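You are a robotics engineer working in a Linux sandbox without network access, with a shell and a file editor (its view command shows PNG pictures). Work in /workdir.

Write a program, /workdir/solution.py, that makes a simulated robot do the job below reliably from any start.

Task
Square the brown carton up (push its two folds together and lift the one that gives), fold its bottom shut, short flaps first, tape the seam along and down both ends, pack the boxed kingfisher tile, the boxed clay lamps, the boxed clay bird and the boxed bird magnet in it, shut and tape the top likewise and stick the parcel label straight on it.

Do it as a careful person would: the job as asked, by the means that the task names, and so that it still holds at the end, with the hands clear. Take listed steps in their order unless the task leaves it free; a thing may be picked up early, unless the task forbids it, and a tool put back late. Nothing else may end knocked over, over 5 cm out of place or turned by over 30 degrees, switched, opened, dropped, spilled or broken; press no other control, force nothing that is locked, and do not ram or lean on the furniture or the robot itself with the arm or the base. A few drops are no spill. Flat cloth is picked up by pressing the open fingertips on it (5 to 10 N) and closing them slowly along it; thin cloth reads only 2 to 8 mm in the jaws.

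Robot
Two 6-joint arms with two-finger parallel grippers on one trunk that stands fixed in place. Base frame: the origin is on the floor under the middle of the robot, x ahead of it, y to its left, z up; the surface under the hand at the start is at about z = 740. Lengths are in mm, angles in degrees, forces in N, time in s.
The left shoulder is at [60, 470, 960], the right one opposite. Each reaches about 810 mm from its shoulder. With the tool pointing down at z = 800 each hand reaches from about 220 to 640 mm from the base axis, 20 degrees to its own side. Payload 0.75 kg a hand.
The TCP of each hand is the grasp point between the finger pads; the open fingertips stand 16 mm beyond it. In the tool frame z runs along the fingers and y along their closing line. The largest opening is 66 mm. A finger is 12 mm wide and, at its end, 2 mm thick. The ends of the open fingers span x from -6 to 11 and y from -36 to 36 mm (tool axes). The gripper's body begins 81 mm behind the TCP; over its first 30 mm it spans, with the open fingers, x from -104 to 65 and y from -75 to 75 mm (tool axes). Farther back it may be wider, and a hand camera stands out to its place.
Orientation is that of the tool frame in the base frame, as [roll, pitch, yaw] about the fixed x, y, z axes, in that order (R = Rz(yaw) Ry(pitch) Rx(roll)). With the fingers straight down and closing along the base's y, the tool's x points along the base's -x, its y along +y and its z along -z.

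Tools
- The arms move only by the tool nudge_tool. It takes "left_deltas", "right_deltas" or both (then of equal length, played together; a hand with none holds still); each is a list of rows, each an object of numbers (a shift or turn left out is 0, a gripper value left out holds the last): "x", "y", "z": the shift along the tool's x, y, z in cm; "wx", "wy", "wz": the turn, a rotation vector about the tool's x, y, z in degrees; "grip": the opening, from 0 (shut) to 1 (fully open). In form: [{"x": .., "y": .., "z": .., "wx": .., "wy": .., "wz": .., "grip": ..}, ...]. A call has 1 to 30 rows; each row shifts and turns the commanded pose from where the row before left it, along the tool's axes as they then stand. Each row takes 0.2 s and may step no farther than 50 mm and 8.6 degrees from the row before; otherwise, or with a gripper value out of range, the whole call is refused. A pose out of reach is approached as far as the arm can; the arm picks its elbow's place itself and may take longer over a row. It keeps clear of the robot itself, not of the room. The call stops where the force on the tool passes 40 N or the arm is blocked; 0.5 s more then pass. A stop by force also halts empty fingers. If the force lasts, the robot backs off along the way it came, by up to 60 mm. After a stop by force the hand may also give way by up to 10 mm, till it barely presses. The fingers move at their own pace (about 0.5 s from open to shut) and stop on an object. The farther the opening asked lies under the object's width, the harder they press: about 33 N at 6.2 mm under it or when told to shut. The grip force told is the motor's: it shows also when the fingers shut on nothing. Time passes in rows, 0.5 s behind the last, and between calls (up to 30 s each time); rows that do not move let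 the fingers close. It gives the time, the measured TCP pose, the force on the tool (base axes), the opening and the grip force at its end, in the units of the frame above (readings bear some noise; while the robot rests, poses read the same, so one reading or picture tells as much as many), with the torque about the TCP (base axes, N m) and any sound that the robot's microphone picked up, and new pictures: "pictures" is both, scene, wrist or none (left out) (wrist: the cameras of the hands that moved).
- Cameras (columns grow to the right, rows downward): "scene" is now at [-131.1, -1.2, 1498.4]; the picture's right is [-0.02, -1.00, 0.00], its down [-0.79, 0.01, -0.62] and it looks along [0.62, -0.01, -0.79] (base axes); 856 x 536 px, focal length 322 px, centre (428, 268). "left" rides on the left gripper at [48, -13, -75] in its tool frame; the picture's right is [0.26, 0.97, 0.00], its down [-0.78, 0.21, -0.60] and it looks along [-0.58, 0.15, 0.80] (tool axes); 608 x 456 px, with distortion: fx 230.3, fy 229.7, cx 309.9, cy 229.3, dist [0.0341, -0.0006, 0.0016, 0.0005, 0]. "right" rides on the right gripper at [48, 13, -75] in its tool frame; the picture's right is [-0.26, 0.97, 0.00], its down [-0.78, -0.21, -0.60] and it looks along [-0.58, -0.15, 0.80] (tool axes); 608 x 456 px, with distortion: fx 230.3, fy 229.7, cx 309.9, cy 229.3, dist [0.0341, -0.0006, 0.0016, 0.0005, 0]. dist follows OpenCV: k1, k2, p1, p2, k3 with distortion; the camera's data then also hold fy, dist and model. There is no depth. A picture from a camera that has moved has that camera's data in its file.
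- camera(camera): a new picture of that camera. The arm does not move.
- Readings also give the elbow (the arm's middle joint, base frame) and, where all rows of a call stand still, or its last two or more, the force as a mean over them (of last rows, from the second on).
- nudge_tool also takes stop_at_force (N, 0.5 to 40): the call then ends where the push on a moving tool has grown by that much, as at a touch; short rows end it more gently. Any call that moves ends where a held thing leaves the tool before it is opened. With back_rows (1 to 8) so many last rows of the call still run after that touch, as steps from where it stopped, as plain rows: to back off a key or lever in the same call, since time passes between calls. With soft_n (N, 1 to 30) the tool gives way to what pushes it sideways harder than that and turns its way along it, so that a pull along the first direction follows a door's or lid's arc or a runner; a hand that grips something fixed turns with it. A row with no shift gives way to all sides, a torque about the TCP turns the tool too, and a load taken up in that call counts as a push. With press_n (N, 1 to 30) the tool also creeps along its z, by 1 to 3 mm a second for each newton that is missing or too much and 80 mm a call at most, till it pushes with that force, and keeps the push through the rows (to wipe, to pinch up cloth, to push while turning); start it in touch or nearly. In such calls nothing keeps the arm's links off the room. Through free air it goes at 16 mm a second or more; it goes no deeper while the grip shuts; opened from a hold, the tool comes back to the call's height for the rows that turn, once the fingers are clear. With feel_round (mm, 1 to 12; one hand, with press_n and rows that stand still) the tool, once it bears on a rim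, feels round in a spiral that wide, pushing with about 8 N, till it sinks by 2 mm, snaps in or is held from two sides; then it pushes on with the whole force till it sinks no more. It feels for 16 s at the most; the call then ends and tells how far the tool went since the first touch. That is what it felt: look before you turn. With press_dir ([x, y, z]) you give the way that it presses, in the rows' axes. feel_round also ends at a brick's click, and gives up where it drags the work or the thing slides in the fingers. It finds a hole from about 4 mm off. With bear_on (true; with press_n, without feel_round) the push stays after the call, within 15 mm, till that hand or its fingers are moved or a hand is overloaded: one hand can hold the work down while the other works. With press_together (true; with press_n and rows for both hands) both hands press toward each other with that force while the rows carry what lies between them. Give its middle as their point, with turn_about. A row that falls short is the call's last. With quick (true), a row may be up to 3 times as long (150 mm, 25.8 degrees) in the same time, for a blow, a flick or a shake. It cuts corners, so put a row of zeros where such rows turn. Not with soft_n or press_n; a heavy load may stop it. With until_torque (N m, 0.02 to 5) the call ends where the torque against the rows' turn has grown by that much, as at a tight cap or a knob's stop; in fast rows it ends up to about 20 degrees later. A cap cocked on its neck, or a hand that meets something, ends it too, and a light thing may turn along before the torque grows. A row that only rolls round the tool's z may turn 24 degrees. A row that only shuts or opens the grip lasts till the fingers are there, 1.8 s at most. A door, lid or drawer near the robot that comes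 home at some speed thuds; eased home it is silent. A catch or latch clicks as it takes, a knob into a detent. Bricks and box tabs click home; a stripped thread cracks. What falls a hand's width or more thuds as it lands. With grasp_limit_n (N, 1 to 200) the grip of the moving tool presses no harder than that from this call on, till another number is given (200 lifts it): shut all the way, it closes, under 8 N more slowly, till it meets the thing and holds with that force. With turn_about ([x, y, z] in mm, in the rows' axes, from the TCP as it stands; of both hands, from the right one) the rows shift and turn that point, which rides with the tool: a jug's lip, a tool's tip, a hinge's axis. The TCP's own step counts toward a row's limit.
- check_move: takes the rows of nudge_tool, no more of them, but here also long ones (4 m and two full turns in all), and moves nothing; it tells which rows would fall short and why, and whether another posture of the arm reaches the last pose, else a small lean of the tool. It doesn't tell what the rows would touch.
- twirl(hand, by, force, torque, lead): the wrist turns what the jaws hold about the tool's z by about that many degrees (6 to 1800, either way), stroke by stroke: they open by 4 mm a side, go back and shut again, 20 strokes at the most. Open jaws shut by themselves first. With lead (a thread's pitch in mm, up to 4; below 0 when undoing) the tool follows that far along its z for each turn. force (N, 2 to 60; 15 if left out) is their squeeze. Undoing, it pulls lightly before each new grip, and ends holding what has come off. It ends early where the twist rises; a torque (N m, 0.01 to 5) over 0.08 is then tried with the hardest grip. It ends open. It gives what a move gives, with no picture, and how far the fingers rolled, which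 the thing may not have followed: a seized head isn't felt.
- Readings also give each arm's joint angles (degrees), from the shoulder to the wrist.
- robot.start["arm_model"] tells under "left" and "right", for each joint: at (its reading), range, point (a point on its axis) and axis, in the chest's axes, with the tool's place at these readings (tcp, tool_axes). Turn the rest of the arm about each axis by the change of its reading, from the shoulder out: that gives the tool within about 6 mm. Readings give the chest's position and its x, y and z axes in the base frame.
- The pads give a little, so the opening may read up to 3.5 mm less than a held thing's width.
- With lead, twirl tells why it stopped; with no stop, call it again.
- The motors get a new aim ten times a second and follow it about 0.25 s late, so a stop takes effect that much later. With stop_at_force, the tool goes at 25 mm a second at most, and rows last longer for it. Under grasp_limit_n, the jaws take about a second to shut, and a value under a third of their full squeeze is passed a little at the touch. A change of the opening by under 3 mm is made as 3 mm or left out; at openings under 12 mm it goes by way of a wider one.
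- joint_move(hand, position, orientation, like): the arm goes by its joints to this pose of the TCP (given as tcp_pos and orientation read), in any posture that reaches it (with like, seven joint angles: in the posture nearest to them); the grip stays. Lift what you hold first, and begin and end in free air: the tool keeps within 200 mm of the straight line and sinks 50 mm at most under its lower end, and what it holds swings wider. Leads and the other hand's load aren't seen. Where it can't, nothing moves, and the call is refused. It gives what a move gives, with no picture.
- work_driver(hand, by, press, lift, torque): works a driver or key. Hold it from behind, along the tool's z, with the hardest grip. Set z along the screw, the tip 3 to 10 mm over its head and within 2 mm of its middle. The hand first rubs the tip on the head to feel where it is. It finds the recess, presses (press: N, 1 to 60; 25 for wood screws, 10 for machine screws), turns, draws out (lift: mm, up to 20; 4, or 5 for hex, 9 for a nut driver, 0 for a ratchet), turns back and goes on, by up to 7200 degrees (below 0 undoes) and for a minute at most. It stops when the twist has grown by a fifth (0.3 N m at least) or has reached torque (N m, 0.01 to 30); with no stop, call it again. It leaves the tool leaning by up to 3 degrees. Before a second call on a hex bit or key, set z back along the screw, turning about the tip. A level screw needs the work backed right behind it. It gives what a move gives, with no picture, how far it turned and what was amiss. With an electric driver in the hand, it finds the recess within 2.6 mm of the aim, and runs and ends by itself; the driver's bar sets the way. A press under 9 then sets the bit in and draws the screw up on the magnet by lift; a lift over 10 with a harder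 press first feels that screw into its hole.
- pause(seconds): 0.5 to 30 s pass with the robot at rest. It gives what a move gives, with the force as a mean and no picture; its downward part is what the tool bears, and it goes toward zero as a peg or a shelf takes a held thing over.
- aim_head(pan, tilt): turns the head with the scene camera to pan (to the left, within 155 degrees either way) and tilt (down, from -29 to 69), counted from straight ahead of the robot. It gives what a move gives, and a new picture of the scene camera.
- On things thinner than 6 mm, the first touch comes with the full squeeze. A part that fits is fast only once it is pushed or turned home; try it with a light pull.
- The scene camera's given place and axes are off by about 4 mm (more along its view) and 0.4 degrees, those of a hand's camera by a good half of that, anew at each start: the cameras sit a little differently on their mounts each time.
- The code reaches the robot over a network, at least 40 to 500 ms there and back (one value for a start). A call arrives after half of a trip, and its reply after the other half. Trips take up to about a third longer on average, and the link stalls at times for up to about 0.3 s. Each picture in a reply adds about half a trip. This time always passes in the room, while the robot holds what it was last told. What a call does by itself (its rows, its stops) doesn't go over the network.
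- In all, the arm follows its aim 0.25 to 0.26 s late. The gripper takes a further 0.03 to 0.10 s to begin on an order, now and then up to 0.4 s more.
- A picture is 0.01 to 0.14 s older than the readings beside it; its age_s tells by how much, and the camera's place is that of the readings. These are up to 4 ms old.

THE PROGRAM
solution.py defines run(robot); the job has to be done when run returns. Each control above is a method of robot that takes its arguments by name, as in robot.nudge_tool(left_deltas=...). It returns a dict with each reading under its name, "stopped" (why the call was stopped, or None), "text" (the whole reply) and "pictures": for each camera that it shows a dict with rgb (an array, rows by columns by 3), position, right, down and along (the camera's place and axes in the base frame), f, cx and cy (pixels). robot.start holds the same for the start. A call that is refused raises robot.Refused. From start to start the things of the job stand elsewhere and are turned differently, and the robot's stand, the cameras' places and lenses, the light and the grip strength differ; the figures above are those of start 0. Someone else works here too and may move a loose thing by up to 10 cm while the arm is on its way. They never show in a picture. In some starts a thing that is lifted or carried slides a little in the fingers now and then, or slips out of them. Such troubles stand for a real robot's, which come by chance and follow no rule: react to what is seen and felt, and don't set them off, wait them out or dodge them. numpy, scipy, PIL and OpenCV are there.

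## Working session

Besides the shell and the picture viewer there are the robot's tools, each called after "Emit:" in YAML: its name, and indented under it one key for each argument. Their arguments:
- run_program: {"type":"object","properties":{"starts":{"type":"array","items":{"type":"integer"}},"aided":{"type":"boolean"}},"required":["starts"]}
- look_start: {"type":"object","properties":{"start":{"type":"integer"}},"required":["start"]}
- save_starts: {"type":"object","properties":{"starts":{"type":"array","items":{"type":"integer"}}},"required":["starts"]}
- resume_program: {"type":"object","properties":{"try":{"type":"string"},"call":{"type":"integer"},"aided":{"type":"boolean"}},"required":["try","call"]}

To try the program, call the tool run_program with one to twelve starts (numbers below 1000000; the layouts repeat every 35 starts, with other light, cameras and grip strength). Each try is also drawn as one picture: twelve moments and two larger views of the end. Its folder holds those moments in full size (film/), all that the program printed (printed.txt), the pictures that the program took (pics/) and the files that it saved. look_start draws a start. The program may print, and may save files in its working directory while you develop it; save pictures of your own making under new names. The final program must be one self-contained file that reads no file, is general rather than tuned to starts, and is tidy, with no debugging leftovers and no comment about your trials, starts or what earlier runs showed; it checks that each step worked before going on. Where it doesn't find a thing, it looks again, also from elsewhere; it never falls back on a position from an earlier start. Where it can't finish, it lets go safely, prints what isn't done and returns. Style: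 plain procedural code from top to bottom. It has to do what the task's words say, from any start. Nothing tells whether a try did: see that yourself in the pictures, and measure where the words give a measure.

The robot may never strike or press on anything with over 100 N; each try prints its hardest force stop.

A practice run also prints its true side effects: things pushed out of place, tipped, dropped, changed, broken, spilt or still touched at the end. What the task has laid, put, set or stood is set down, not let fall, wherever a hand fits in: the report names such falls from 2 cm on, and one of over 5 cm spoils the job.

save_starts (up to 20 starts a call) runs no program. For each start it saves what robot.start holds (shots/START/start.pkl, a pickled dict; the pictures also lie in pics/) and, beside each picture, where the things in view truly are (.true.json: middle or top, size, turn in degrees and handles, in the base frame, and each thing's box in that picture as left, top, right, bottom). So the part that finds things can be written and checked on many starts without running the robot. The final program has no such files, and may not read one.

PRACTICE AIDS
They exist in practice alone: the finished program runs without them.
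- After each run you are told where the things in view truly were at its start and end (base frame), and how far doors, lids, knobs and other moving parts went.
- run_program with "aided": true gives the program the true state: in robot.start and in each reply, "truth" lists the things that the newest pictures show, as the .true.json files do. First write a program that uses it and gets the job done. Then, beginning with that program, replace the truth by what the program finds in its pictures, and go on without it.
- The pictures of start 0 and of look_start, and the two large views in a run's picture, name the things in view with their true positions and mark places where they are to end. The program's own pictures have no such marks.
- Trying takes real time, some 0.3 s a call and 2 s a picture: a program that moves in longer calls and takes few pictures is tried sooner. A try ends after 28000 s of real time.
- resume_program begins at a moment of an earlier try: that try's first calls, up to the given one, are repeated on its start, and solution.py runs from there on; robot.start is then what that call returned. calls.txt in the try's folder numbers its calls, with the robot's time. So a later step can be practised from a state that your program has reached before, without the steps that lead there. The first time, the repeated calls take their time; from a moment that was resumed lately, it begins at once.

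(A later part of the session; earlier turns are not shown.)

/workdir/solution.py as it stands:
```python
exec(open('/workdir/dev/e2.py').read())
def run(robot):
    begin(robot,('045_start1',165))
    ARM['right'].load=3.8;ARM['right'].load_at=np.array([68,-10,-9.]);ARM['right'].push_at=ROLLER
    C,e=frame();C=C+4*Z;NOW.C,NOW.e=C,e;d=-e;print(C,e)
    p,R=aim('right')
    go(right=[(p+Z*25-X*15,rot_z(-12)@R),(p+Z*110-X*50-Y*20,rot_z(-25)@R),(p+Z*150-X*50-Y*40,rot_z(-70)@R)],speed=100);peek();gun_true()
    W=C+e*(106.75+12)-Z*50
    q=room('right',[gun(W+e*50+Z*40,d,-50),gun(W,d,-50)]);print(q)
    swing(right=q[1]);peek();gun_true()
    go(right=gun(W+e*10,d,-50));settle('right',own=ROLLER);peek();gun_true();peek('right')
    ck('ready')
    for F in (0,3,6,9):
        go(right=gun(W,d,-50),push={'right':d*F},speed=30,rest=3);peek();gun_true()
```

View /workdir/tmp/a.png

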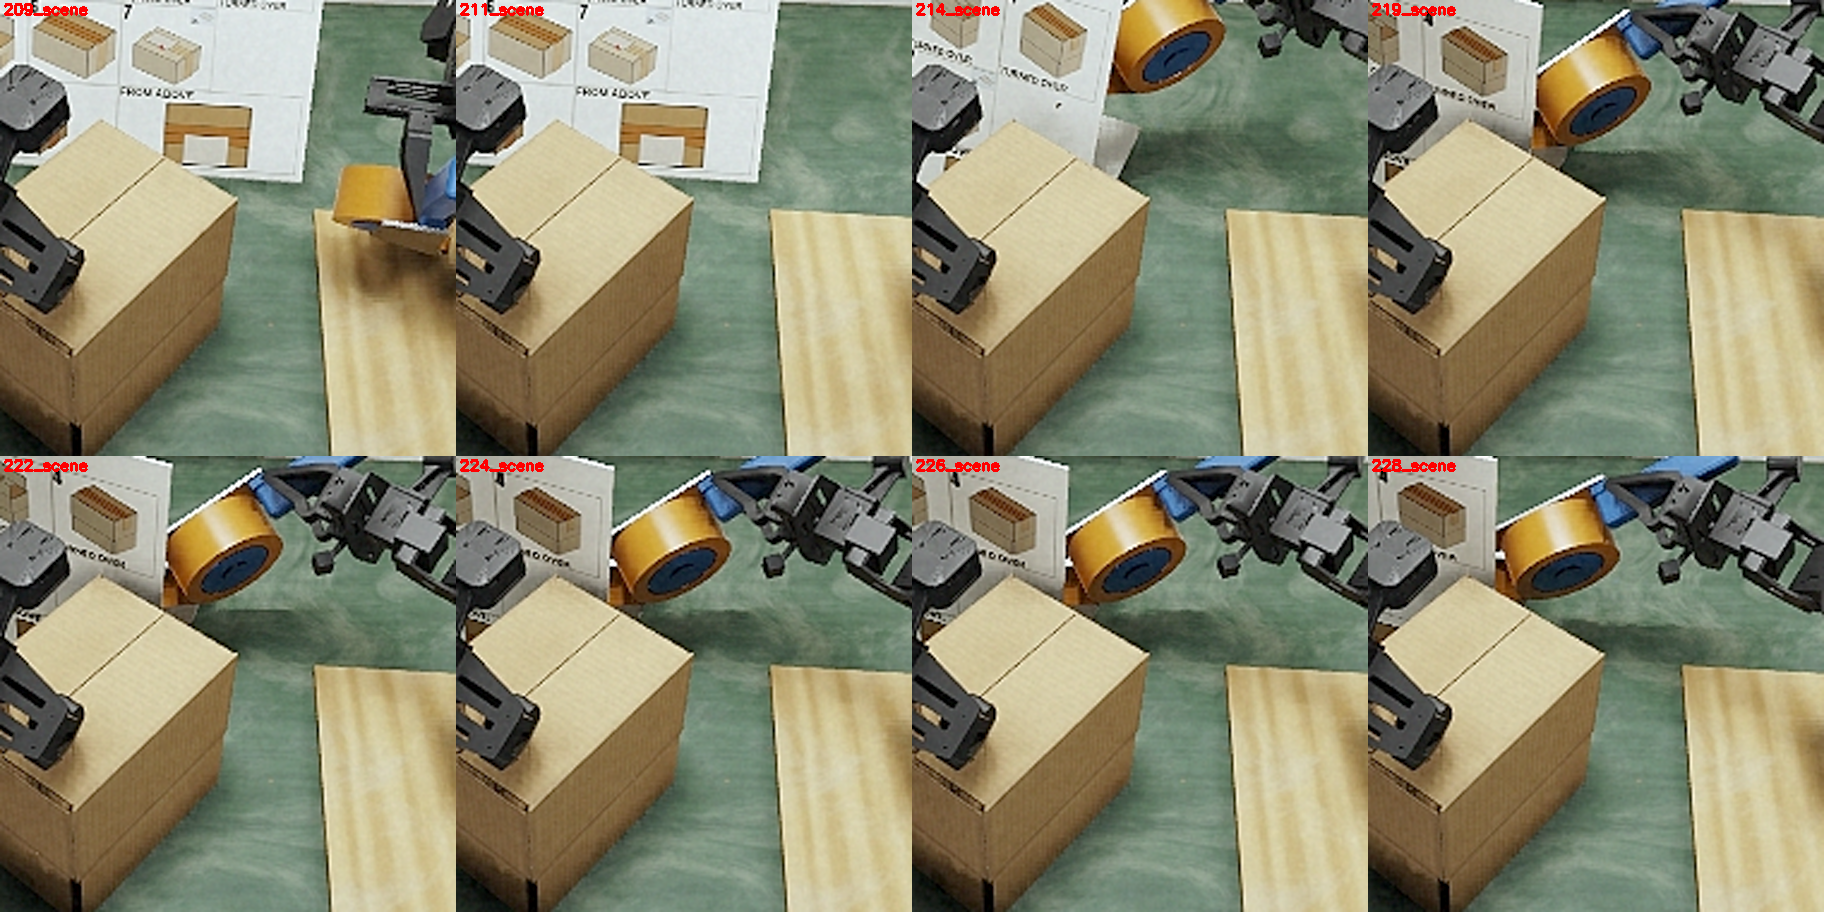

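```bash
cd /workdir
grep -l -i "gun" runs/*/solution.py | tr '\n' ' '; echo; for r in runs/0[012]*; do if grep -q -i gun $r/solution.py; then echo "## $r"; grep -i "gun" $r/printed.txt | cut -c1-170 | head -8; fi; done
```

```text
runs/008_start1/solution.py runs/009_start1/solution.py runs/010_start1/solution.py runs/011_start1/solution.py runs/013_start1/solution.py runs/024_start1/solution.py runs/037_start1/solution.py runs/038_start1/solution.py runs/039_start1/solution.py runs/040_start1/solution.py runs/041_start1/solution.py runs/042_start1/solution.py runs/044_start1/solution.py runs/045_start1/solution.py runs/048_start1/solution.py 
## runs/008_start1
{'name': 'blue tape gun', 'centre': [421.0, -252.0, 825.0], 'size': [307.0, 125.0, 58.0], 'yaw': -5.0, 'tilt': 19, 'foot_top_z': [746.0, 903.0], 'handles': [[332.0, -262.
{'name': 'blue tape gun', 'centre': [525.0, -79.0, 926.0], 'size': [307.0, 125.0, 58.0], 'yaw': 32.0, 'tilt': 125, 'foot_top_z': [782.0, 1070.0], 'handles': [[470.0, -93.
{'name': 'blue tape gun', 'centre': [466.0, 24.0, 883.0], 'size': [307.0, 125.0, 58.0], 'yaw': 33.0, 'tilt': 127, 'foot_top_z': [739.0, 1026.0], 'handles': [[411.0, 9.0, 
{'name': 'blue tape gun', 'centre': [462.0, 24.0, 894.0], 'size': [307.0, 125.0, 58.0], 'yaw': 31.0, 'tilt': 123, 'foot_top_z': [749.0, 1040.0], 'handles': [[410.0, 13.0,
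[{'name': 'blue tape gun', 'centre': [462.0, 24.0, 894.0], 'size': [307.0, 125.0, 58.0], 'yaw': 31.0, 'tilt': 123, 'foot_top_z': [749.0, 1040.0], 'handles': [[410.0, 13.0
## runs/009_start1
## runs/010_start1
16 GUN [455.0, -103.0, 938.0] -60.0 90 [[436.0, -71.0, 1025.0]] [774.0, 1101.0] []
30 GUN [397.0, -1.0, 914.0] -60.0 90 [[379.0, 32.0, 1001.0]] [750.0, 1077.0] []
36 GUN [393.0, 1.0, 942.0] -71.0 87 [[377.0, 37.0, 1028.0]] [776.0, 1107.0] []
## runs/011_start1
43 GUN [392.0, 1.0, 947.0] -72.0 87 [[376.0, 38.0, 1034.0]] [782.0, 1113.0] []
52 GUN [460.0, -110.0, 865.0] 120.0 89 [[495.0, -171.0, 929.0]] [731.0, 999.0] []
## runs/013_start1
== CK 6 gun t 19.5
## runs/024_start1
== CK 7 gun t 22.5
```

```bash
cd /workdir && ls && wc -l src/*.py dev/*.py
```

```text
dev
pics
runs
shots
solution.py
src
start0
state
tmp
  369 src/a_core.py
   33 dev/cam.py
   32 dev/col.py
   14 dev/e1.py
   30 dev/e2.py
   46 dev/h.py
   44 dev/kin.py
  125 dev/lib.py
   22 dev/sheet.py
  715 total
```

```bash
cd /workdir && cat src/a_core.py
```

```text
"""Square up a flat carton, tape its bottom, pack four boxed goods, tape its top and label it.

Lengths are in mm, angles in degrees, forces in N. A pose is (position, rotation matrix).
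"""
from types import SimpleNamespace

import cv2
import numpy as np
import scipy.sparse as sparse
from scipy.optimize import least_squares, minimize
from scipy.sparse.csgraph import connected_components
from scipy.spatial.transform import Rotation

X, Y, Z = np.eye(3)
HANDS = ("left", "right")
TABLE = 740.0
NOW = SimpleNamespace()  # the robot, its newest readings and what is known of the scene
ARM = {}                 # per hand: calibration, aim and command


class Failed(Exception):
    """A step did not work and could not be mended."""


# ---------------------------------------------------------------- geometry

def unit(v):
    v = np.asarray(v, float)
    return v / np.linalg.norm(v)


def cross(a, b):
    return np.array([a[1] * b[2] - a[2] * b[1], a[2] * b[0] - a[0] * b[2], a[0] * b[1] - a[1] * b[0]])


def sin(a):
    return np.sin(np.radians(a))


def cos(a):
    return np.cos(np.radians(a))


def wrap(a, period=360):
    return (a + period / 2) % period - period / 2


def azimuth(v):
    return np.degrees(np.arctan2(v[1], v[0]))


def rot_y(a):
    c, s = cos(a), sin(a)
    return np.array([[c, 0, s], [0, 1, 0], [-s, 0, c]])


def rot_z(a):
    c, s = cos(a), sin(a)
    return np.array([[c, -s, 0], [s, c, 0], [0, 0, 1]])


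def turn(vector):
    return Rotation.from_rotvec(vector, degrees=True).as_matrix()


def turn_of(matrix):
    return Rotation.from_matrix(matrix).as_rotvec(degrees=True)


def tool(along, x=None, y=None):
    """The tool's rotation with its fingers along a direction and its x or y near another."""
    z = unit(along)
    y = cross(z, x) if y is None else np.asarray(y, float)
    y = unit(y - z * (y @ z))
    return np.column_stack([cross(y, z), y, z])


def at(point, rotation, own):
    """The pose that brings the tool's point `own` to `point`."""
    return np.asarray(point, float) - rotation @ own, rotation


# ---------------------------------------------------------------- the arms

SHOULDER = {"left": np.array([60.0, 470, 960]), "right": np.array([60.0, -470, 960])}
MIRROR = {"left": -1, "right": 1}
UPPER_ARM, ELBOW_SET, FOREARM, WRIST_TO_TCP = 305.85, 11.23, 300.0, 199.7
JOINT_LOW = np.array([-175, -104, 18, -175, -105, -175.0])
JOINT_HIGH = np.array([175, 70, 178, 175, 126, 175.0])
FRICTION = np.array([0.12, 0.5, 0.1, 0.13, 0.12, 0.15])  # lag of each joint, degrees
FRICTION_PER_LOAD = 0.075                                # further lag per N m
SAG = np.array([0, 0.17, 0.09, 0.5, 0.25, 0])            # degrees per N m of the arm's weight
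GIVE = np.array([0.35, 0.235, 0.155, 0.85, 0.45, 1.5])   # degrees per N m of outer load
TIP = np.array([0, 0, 16.0])                             # between the fingertips, tool axes


def links(hand, q):
    """TCP pose, elbow, wrist centre and joint axes for joint angles q."""
    s = MIRROR[hand]
    base = rot_z(s * q[0])
    elbow = SHOULDER[hand] + base @ rot_y(q[1] + ELBOW_SET)[:, 2] * UPPER_ARM
    fore = base @ rot_y(q[1] + q[2])
    wrist = elbow + fore[:, 2] * FOREARM
    rolled = fore @ rot_z(s * q[3])
    rotation = rolled @ rot_y(q[4]) @ rot_z(s * q[5])
    axes = np.array([s * Z, base[:, 1], base[:, 1], s * fore[:, 2], rolled[:, 1], s * rotation[:, 2]])
    return wrist + rotation[:, 2] * WRIST_TO_TCP, rotation, elbow, wrist, axes


def forward(hand, q):
    return links(hand, q)[:2]


def inverse(hand, pose):
    """Both wrist postures that reach the pose; none if it is too far."""
    s = MIRROR[hand]
    w = pose[0] - pose[1][:, 2] * WRIST_TO_TCP - SHOULDER[hand]
    c = (w @ w - UPPER_ARM ** 2 - FOREARM ** 2) / (2 * UPPER_ARM * FOREARM)
    if abs(c) > 1:
        return []
    bend = np.degrees(np.arccos(c))
    lean = np.degrees(np.arctan2(np.hypot(w[0], w[1]), w[2]) - np.arctan2(FOREARM * sin(bend), UPPER_ARM + FOREARM * c))
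    m = (rot_z(azimuth(w)) @ rot_y(lean + bend)).T @ pose[1]
    q4, q5, q6 = azimuth(m[:, 2]), np.degrees(np.arccos(np.clip(m[2, 2], -1, 1))), azimuth([-m[2, 0], m[2, 1]])
    arm = [s * azimuth(w), lean - ELBOW_SET, bend + ELBOW_SET]
    return [np.array(arm + [s * q4, q5, s * q6]), np.array(arm + [s * wrap(q4 + 180), -q5, s * wrap(q6 + 180)])]


def nearest(hand, pose, near):
    options = [near + wrap(q - near) for q in inverse(hand, pose)]
    return min(options, key=lambda q: np.abs(q - near).sum(), default=None)


def margin(q):
    return -99 if q is None else np.minimum(q - JOINT_LOW, JOINT_HIGH - q).min()


def command_for(hand, q, way, push):
    """The pose to ask for so that the soft joints come to q while the tool exerts `push`."""
    arm = ARM[hand]
    p, rotation, elbow, wrist, axes = links(hand, q)
    pivots = np.array([SHOULDER[hand], SHOULDER[hand], elbow, wrist, wrist, wrist])

    def torque(point, force):
        return (np.cross(point - pivots, force) * axes).sum(1) / 1000

    weight = (torque((SHOULDER[hand] + elbow) / 2, -7.85 * Z) * (np.arange(6) < 2)
              + torque((elbow + wrist) / 2, -7.85 * Z) * (np.arange(6) < 3)
              + torque(wrist + 90 * rotation[:, 2], -8.8 * Z))
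    outer = torque(p + rotation @ arm.load_at, -arm.load * Z) + torque(p + rotation @ arm.push_at, -push)
    lag = way * (FRICTION + FRICTION_PER_LOAD * np.abs(weight + outer))
    return q - arm.offset + lag - SAG * weight - GIVE * outer + arm.trim


def call(name, **arguments):
    reply = getattr(NOW.robot, name)(**arguments)
    NOW.read = {key: value for key, value in NOW.read.items() if "mean" not in key}
    NOW.read.update({key: value for key, value in reply.items() if key != "pictures"})
    return reply


def joints_read(hand):
    return np.delete(np.array(NOW.read[hand + "_joint angles"], float), 2)


def pose_read(hand):
    rotation = Rotation.from_euler("xyz", NOW.read[hand + "_orientation"], degrees=True).as_matrix()
    return np.array(NOW.read[hand + "_tcp_pos"], float), rotation


def joints(hand):
    """The true joint angles, refined by the finer pose reading."""
    rough = joints_read(hand)
    fine = nearest(hand, pose_read(hand), rough)
    if fine is None or np.abs(fine - rough).max() > 0.5:
        fine = rough
    return fine + ARM[hand].offset


def where(hand, own=None):
    """The true pose of the tool, or the true place of one of its points."""
    p, rotation = forward(hand, joints(hand))
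    return (p, rotation) if own is None else p + rotation @ own


def aim(hand):
    return forward(hand, ARM[hand].q)


def shifted(hand, by):
    p, rotation = aim(hand)
    return p + by, rotation


def force(hand):
    return np.array(NOW.read.get(hand + "_mean force") or NOW.read[hand + "_contact_force"], float)


def opening(hand):
    return NOW.read[hand + "_grip_width"]


def rebase(hand):
    """Take the place where the hand is as its aim and command, as the robot does after a stop."""
    arm = ARM[hand]
    arm.q, arm.command = joints(hand), pose_read(hand)
    arm.way, arm.trim, arm.push, arm.adrift = np.zeros(6), np.zeros(6), np.zeros(3), True


def play(paths, grip=None, push=None, rest=2, **options):
    """Run the hands along equally long lists of joint angles. True unless the robot stopped them."""
    commands = {}
    for hand, path in paths.items():
        arm = ARM[hand]
        before, after = arm.push, np.asarray((push or {}).get(hand, arm.push), float)
        commands[hand] = [arm.command]
        for k, q in enumerate(path):
            step = q - arm.q
            arm.way = np.clip(arm.way + step / 0.1, -1, 1)
            arm.trim = arm.trim * np.exp(-np.abs(step) / 12)
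            arm.q, arm.push = q, before + (after - before) * (k + 1) / len(path)
            commands[hand].append(forward(hand, command_for(hand, q, arm.way, arm.push)))
        arm.command = commands[hand][-1]
    rows = {hand: [] for hand in paths}
    for k in range(len(commands[hand]) - 1):
        steps = {h: (c[k][1].T @ (c[k + 1][0] - c[k][0]), turn_of(c[k][1].T @ c[k + 1][1])) for h, c in commands.items()}
        parts = 1 + int(max(max(np.linalg.norm(s) / 49, np.linalg.norm(w) / 8.5) for s, w in steps.values()))
        for h, (s, w) in steps.items():
            for i in range(parts):
                values = np.r_[turn(w * i / parts).T @ s / parts / 10, w / parts]
                rows[h].append(dict(zip(("x", "y", "z", "wx", "wy", "wz"), map(float, values))))
    for hand in rows:
        rows[hand] += [{} for _ in range(rest)]
        if grip and hand in grip:
            rows[hand][0]["grip"] = float(np.clip(grip[hand] / 66, 0, 1))
    for first in range(0, len(rows[hand]), 30):
        reply = call("nudge_tool", **{h + "_deltas": r[first:first + 30] for h, r in rows.items()}, **options)
        NOW.stop = reply["stopped"] or ("short" if "out of reach" in reply["text"] else None)
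        if NOW.stop:
            for h in paths:
                rebase(h)
            return False
    return True


def trace(routes, speed, spin, starts=None):
    """Joint paths that lead the hands together on straight lines through their poses; None if out of reach."""
    routes = {h: r if isinstance(r, list) else [r] for h, r in routes.items()}
    paths = {h: [starts[h] if starts else ARM[h].q] for h in routes}
    for k in range(max(map(len, routes.values()))):
        legs = {}
        for h, route in routes.items():
            (p, rotation), goal = forward(h, paths[h][-1]), route[min(k, len(route) - 1)]
            legs[h] = p, rotation, goal[0] - p, turn_of(rotation.T @ goal[1])
        count = max(1, int(np.ceil(5 * max(max(np.linalg.norm(s) / speed, np.linalg.norm(w) / spin) for _, _, s, w in legs.values()) - 0.05)))
        for h, (p, rotation, s, w) in legs.items():
            for share in np.arange(1, count + 1) / count:
                q = nearest(h, (p + s * share, rotation @ turn(w * share)), paths[h][-1])
                if margin(q) < min(0, margin(paths[h][0])):
                    return None
                paths[h].append(q)
    return {h: path[1:] for h, path in paths.items()}


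def go(left=None, right=None, speed=150, spin=35, **options):
    """Move along straight lines through a pose or a list of poses for each hand."""
    paths = trace({h: r for h, r in zip(HANDS, (left, right)) if r is not None}, speed, spin)
    if paths is None:
        raise Failed("a pose is out of reach")
    return play(paths, **options)


def posture(hand, pose):
    """The joint angles for a pose, with the forearm rolled least; None if out of reach."""
    return min((q for q in inverse(hand, pose) if margin(q) > 2), key=lambda q: abs(q[3]), default=None)


def room(hand, poses):
    """The degrees left to joint limits and to a straight wrist on the way through poses, and the first joint angles."""
    found = [(-99, None)]
    for first in inverse(hand, poses[0]):
        path = trace({hand: list(poses)}, 200, 60, {hand: first})
        if path:
            found.append((min(min(margin(q), abs(q[4])) for q in path[hand]) - abs(first[3]) / 1000, first))
    return max(found, key=lambda item: item[0])


def roomiest(hand, options, route, enough=22):
    """The first option whose route has room enough, else the best one, with the joint angles to begin at."""
    best = (3, None, None)
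    for option in options:
        spare, first = room(hand, route(option))
        if spare > best[0]:
            best = spare, option, first
        if spare >= enough:
            break
    if best[2] is None:
        raise Failed("a pose is out of reach")
    return best[1:]


def swing(left=None, right=None, **options):
    """Move by the joints, through free air, to a pose or to joint angles for each hand."""
    goals = {h: posture(h, g) if isinstance(g, tuple) else g for h, g in zip(HANDS, (left, right)) if g is not None}
    if any(q is None for q in goals.values()):
        raise Failed("a pose is out of reach")
    count = 1
    for h, q in goals.items():
        if ARM[h].adrift:
            anchor(h, ARM[h].q)
        poses = [forward(h, ARM[h].q + (q - ARM[h].q) * share) for share in np.linspace(0, 1, 9)]
        for a, b in zip(poses, poses[1:]):
            count = max(count, 8 * np.linalg.norm(a[0] - b[0]) / 44, 8 * np.linalg.norm(turn_of(a[1].T @ b[1])) / 8)
        count = max(count, np.abs(q - ARM[h].q).max() / 11)
    shares = np.linspace(0, 1, int(np.ceil(count)) + 1)[1:]
    done = play({h: [ARM[h].q + (q - ARM[h].q) * share for share in shares] for h, q in goals.items()}, **options)
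    if not done and NOW.stop != "short":
        raise Failed("a hand met something on its way")
    for h, q in goals.items():
        if not done or np.abs(joints(h) - q).max() > 12:
            anchor(h, q)


def miss(hand, own=TIP):
    """How far a point of the tool lies from its aim."""
    p, rotation = aim(hand)
    return where(hand, own) - p - rotation @ own


def settle(*hands, within=1.0, own=TIP, tries=3):
    """In free air, trim the commands till the tools are at their aims."""
    for _ in range(tries):
        off = [h for h in hands if np.linalg.norm(miss(h, own)) > within and np.linalg.norm(force(h)) < 13]
        if not off:
            break
        for hand in off:
            arm = ARM[hand]
            rest = np.clip(arm.q - joints(hand), -1.5, 1.5)
            matters = np.abs(rest) > 0.06
            arm.way = np.where(matters, np.sign(rest), arm.way)
            arm.trim = arm.trim + rest * matters * 0.9
        play({h: [ARM[h].q] for h in off}, rest=1)


def jaws(limit=200, **widths):
    """Open or shut the grippers to so many mm, pressing no harder than the limit."""
    rows = {h + "_deltas": [{"grip": float(np.clip(w / 66, 0, 1))}, {}] for h, w in widths.items()}
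    call("nudge_tool", grasp_limit_n=limit, **rows)


def anchor(hand, q):
    """Send the arm to joint angles by an absolute command, so that the command is known exactly."""
    arm = ARM[hand]
    arm.way = np.where(np.abs(q - arm.q) > 0.3, np.sign(q - arm.q), arm.way)
    arm.q, arm.trim, arm.push, arm.adrift = q, np.zeros(6), np.zeros(3), False
    asked = command_for(hand, q, arm.way, arm.push)
    arm.command = forward(hand, asked)
    angles = Rotation.from_matrix(arm.command[1]).as_euler("xyz", degrees=True)
    reply = call("joint_move", hand=hand, position=arm.command[0].tolist(), orientation=angles.tolist(),
                 like=np.insert(asked, 2, 0).tolist())
    if reply["stopped"]:
        rebase(hand)


def wake(robot):
    NOW.robot, NOW.read = robot, {key: value for key, value in robot.start.items() if key != "pictures"}
    for hand in HANDS:
        ARM[hand] = SimpleNamespace(offset=np.zeros(6), load=0.0, load_at=np.zeros(3), push_at=TIP)
        rebase(hand)
```

```bash
cd /workdir && cat dev/h.py dev/e1.py dev/e2.py dev/col.py; cat solution.py
```

```text
# dev harness: loads src/*.py into this namespace, logs calls, saves state for resume
import glob as _g, pickle, os, sys, time, copy
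for _f in sorted(_g.glob('/workdir/src/*.py')): exec(compile(open(_f).read(),_f,'exec'))
np.set_printoptions(precision=1,suppress=True,linewidth=220)
_call=call;_play=play
VERB=[True]
def _save():
    d={k:v for k,v in NOW.__dict__.items() if k!='robot'}
    with open('states.pkl','ab') as f: pickle.dump((NOW.n,d,ARM),f)
def call(name,**k):
    r=_call(name,**k);NOW.n+=1
    for t in r.get('truth',[]) or []: NOW.T[t['name']]=t
    NOW.read.pop('truth',None)
    if 'out of reach' in r['text']: print('%3d'%NOW.n,'SHORT',[l for l in r['text'].split('\n') if 'out of reach' in l])
    if r.get('stopped'): print('%3d'%NOW.n,'STOPPED',r['stopped'][:150])
    if name!='nudge_tool': _save()
    return r
def play(paths,**k):
    ok=_play(paths,**k);_save()
    if VERB[0]: print('%3d'%NOW.n,' | '.join('%s tip %s miss %s F %s g %.1f'%(h[0],where(h,ARM[h].push_at),miss(h,ARM[h].push_at),force(h),opening(h)) for h in paths))
    return ok
_jaws=jaws
def jaws(*a,**k):
    _jaws(*a,**k);_save();print('%3d'%NOW.n,'jaws',{h:(opening(h),NOW.read[h+'_finger_force']) for h in HANDS if h in k})
def begin(robot,resume=None):
    wake(robot);NOW.n=0;NOW.T={t['name']:t for t in robot.start.get('truth',[]) or []}
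    NOW.read.pop('truth',None);NOW.read.pop('arm_model',None)
    if resume:
        f=open('/workdir/runs/%s/states.pkl'%resume[0],'rb');got=None
        try:
            while True:
                d=pickle.load(f)
                if d[0]==resume[1]: got=d
        except EOFError: pass
        NOW.__dict__.update(got[1]);ARM.update(got[2]);_save()
        for a in ARM.values(): a.__dict__.setdefault('adrift',False)
def ck(name=''):
    _save();print('== CK',NOW.n,name,'t',NOW.read['time'])
def peek(cam='scene'):
    r=call('camera',camera=cam);T=r.get('truth',[]) or []
    sh=lambda n:n.replace('brown carton ','').replace(' bottom flap','B').replace(' top flap','T').replace('front','f').replace('back','b').replace('left','l').replace('right','r').replace(' wall','W')
    print('%3d'%NOW.n,'LOOK',cam[0],' '.join('%s=%g'%(sh(t['name']),t['now']) for t in sorted(T,key=lambda t:t['name']) if 'now' in t and abs(t['now'])>0.5),*['C %s yaw %g tilt %g'%(np.array(t['centre']).astype(int),t['yaw'],t['tilt']) for t in T if t['name']=='brown carton'])
    return r['pictures'][cam]
def known(st):
    off={1:([-.17,-.18,.33,.58,-.76,-2.51],[-.28,.16,-.02,.76,-.75,1.62]),7:([.23,-.41,.49,.01,-2.1,-2.93],[-.73,.25,-.22,1.34,-.15,-.79])}[st]
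    for h,o in zip(HANDS,off): ARM[h].offset=np.array(o);rebase(h)
exec(open('/workdir/dev/h.py').read());exec(open('/workdir/dev/col.py').read())
def frame():
    T=NOW.T;g=lambda s:np.array(T['brown carton '+s]['pivot'])
    l,r=g('left bottom flap'),g('right bottom flap');return (l+r)/2,unit((r-l)*[1,1,0])
def gun_true(show=True):
    # gun axes (u,v,g) and roller in the tool frame, from truth
    T=NOW.T['blue tape gun'];p,R=where('right');c=np.array(T['centre']);hd=np.array(T['handles'][0])
    s=NOW.gunflip if hasattr(NOW,'gunflip') else 1
    v=R[:,1]*s;w=c-hd;u=unit(w-v*(w@v));G=np.column_stack([u,v,cross(u,v)])
    Gt=R.T@G;roller=R.T@(c+G@[141.5,-50.5,0]-p)
    if show: print('   gun phi %.1f w.v %.1f |w| %.1f roller'%(np.degrees(np.arcsin(Gt[2,0])),w@v,np.linalg.norm(w)),roller,'world',p+R@roller,'tilt',T['tilt'])
    return Gt,roller
def gun(P,d,lean_):
    t=cross(d,Z);G=turn(-t*lean_)@np.column_stack([-Z,-d,-t]);return at(P,G@NOW.Gt.T,NOW.roller)
exec(open('/workdir/dev/e1.py').read())
CORNER=np.array([-6,0,16.])
def clasp_poses(C,e,b,tau=35,out=0):
    m=cross(Z,e);l=Z*cos(b)+m*sin(b);P=[]
    for h in HANDS:
        o=e*MIRROR[h];P.append(at(C+o*(106.75+out),tool(-(l*cos(tau)+o*sin(tau)),x=o),CORNER))
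    return P
GT=np.diag([1,-1,-1.])
GRIP=np.array([-38,-17,0.])
def gun_hand(c,G):   # hand pose for gun frame at centre c (c at TCP height)
    return c+G@GRIP,G@GT.T
def gun_raised(c,yaw,s):
    G0=rot_z(yaw);piv=np.array([141.5,-58,-20.])
    G=G0@rot_y(32*min(1,s*1.6))@turn(X*58*max(0,(s-.25)/.75))
    pts=np.array([[141.5+12*cos(a),-50.5+12*sin(a),g] for a in range(-120,61,10) for g in(-20,36)])
    p=c+G0@piv-G@piv;p[2]=c[2]-20-(pts@G.T)[:,2].min()
    return gun_hand(p,G)
def gun_true(show=True):
    T=NOW.T['blue tape gun'];p,R=where('right');c=R.T@(np.array(T['centre'])-p);hd=R.T@(np.array(T['handles'][0])-p)
    w=c-hd;phi=np.degrees(np.arctan2(w[2],w[0]));tw=np.degrees(np.arcsin(-w[1]/np.linalg.norm(w))-np.arcsin(17/95))
    if show: print('   gun c',c,'hd',hd,'phi %.1f twist %.1f'%(phi,tw))
def gun_raised(c,yaw,s,slide=0,twist=10,pitch=52):
    G0=rot_z(yaw);piv=np.array([152,-50.5,-20.])
    G=rot_z(yaw-twist*s)@rot_y(pitch*s)
    return gun_hand(c+G0@(piv-X*slide*s*s)-G@piv,G)
def centre():
    T=NOW.T;g=lambda s:np.array(T['brown carton'+s]['centre']);return (g('')+g(' back wall'))/2
ROLLER=GT@(np.array([141.5,-50.5,9])-GRIP)
def gun(P,d,l):
    t=cross(d,Z);G=turn(-t*l)@np.column_stack([-Z,-d,-t]);return at(P,G@GT.T,ROLLER)
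# offline collision helpers (needs core in namespace)
def hand_boxes(h,w):
    B=[]
    for s in(-1,1):
        for z1,z0 in((16,8),(8,-2),(-2,-14),(-14,-28),(-28,-45),(-45,-81)):
            d=16-(z0+z1)/2;hx=min(6+d*21/73,27);yi=w/2+d*.05;yo=w/2+min(2+d*23/61,25)
            B.append(([0,s*(yi+yo)/2,(z0+z1)/2],[hx,(yo-yi)/2,(z1-z0)/2]))
    B+=[([-5,0,-95.5],[30,75,14.5]),([-85,0,-122],[25,22,23]),([-45,0,-120],[20,15,15]),([52,13*MIRROR[h],-87],[13,15,13]),([0,0,-170],[35,35,62])]
    return np.array([b[0] for b in B],float),np.array([b[1] for b in B],float)
def clear(h,pose,w,pts,skip=0):
    c,s=hand_boxes(h,w)
    if skip: k=c[:,2]<16-skip;c,s=c[k],s[k]
    q=(pts-pose[0])@pose[1];d=np.abs(q[:,None]-c)-s
    return (np.linalg.norm(np.maximum(d,0),axis=2)+np.minimum(d.max(2),0)).min()
def hand_pts(h,pose,w):
    c,s=hand_boxes(h,w);g=np.array([[a,b,d] for a in(-1,0,1) for b in(-1,-.5,0,.5,1) for d in(-1,0,1)])
    return (c[:,None]+s[:,None]*g).reshape(-1,3)@pose[1].T+pose[0]
def plate(o,a,b,step=8):
    A=np.linspace(0,1,int(np.linalg.norm(a)/step)+2);Bq=np.linspace(0,1,int(np.linalg.norm(b)/step)+2)
    return (o+A[:,None,None]*a+Bq[None,:,None]*b).reshape(-1,3)
def carton_pts(C,e,short=None,long=None,walls=True):
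    # C: centre at long-hinge height; flap angles 0 = upright, 90 = shut
    m=cross(Z,e);P=[]
    for o,t,half,wd,a,dz in((e,m,107,75,short,-4),(-e,m,107,75,short,-4),(m,e,77,105,long,0),(-m,e,77,105,long,0)):
        if walls: P.append(plate(C+o*half-t*wd+Z*dz,2*wd*t,-Z*97))
        if a is not None: P.append(plate(C+o*half-t*(wd-3)+Z*dz,2*(wd-3)*t,76*(Z*cos(a)-o*sin(a))))
    return np.vstack(P)
def lean(az,tilt,roll=0):
    o=rot_z(az)@X
    return tool(-o*sin(tilt)-Z*cos(tilt),x=o*cos(tilt)-Z*sin(tilt))@rot_z(roll)
def reach(h,pose):
    return np.linalg.norm(pose[0]-pose[1][:,2]*WRIST_TO_TCP-SHOULDER[h])
exec(open('/workdir/dev/e2.py').read())
def run(robot):
    begin(robot,('045_start1',165))
    ARM['right'].load=3.8;ARM['right'].load_at=np.array([68,-10,-9.]);ARM['right'].push_at=ROLLER
    C,e=frame();C=C+4*Z;NOW.C,NOW.e=C,e;d=-e;print(C,e)
    p,R=aim('right')
    go(right=[(p+Z*25-X*15,rot_z(-12)@R),(p+Z*110-X*50-Y*20,rot_z(-25)@R),(p+Z*150-X*50-Y*40,rot_z(-70)@R)],speed=100);peek();gun_true()
    W=C+e*(106.75+12)-Z*50
    q=room('right',[gun(W+e*50+Z*40,d,-50),gun(W,d,-50)]);print(q)
    swing(right=q[1]);peek();gun_true()
    go(right=gun(W+e*10,d,-50));settle('right',own=ROLLER);peek();gun_true();peek('right')
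    ck('ready')
    for F in (0,3,6,9):
        go(right=gun(W,d,-50),push={'right':d*F},speed=30,rest=3);peek();gun_true()
```

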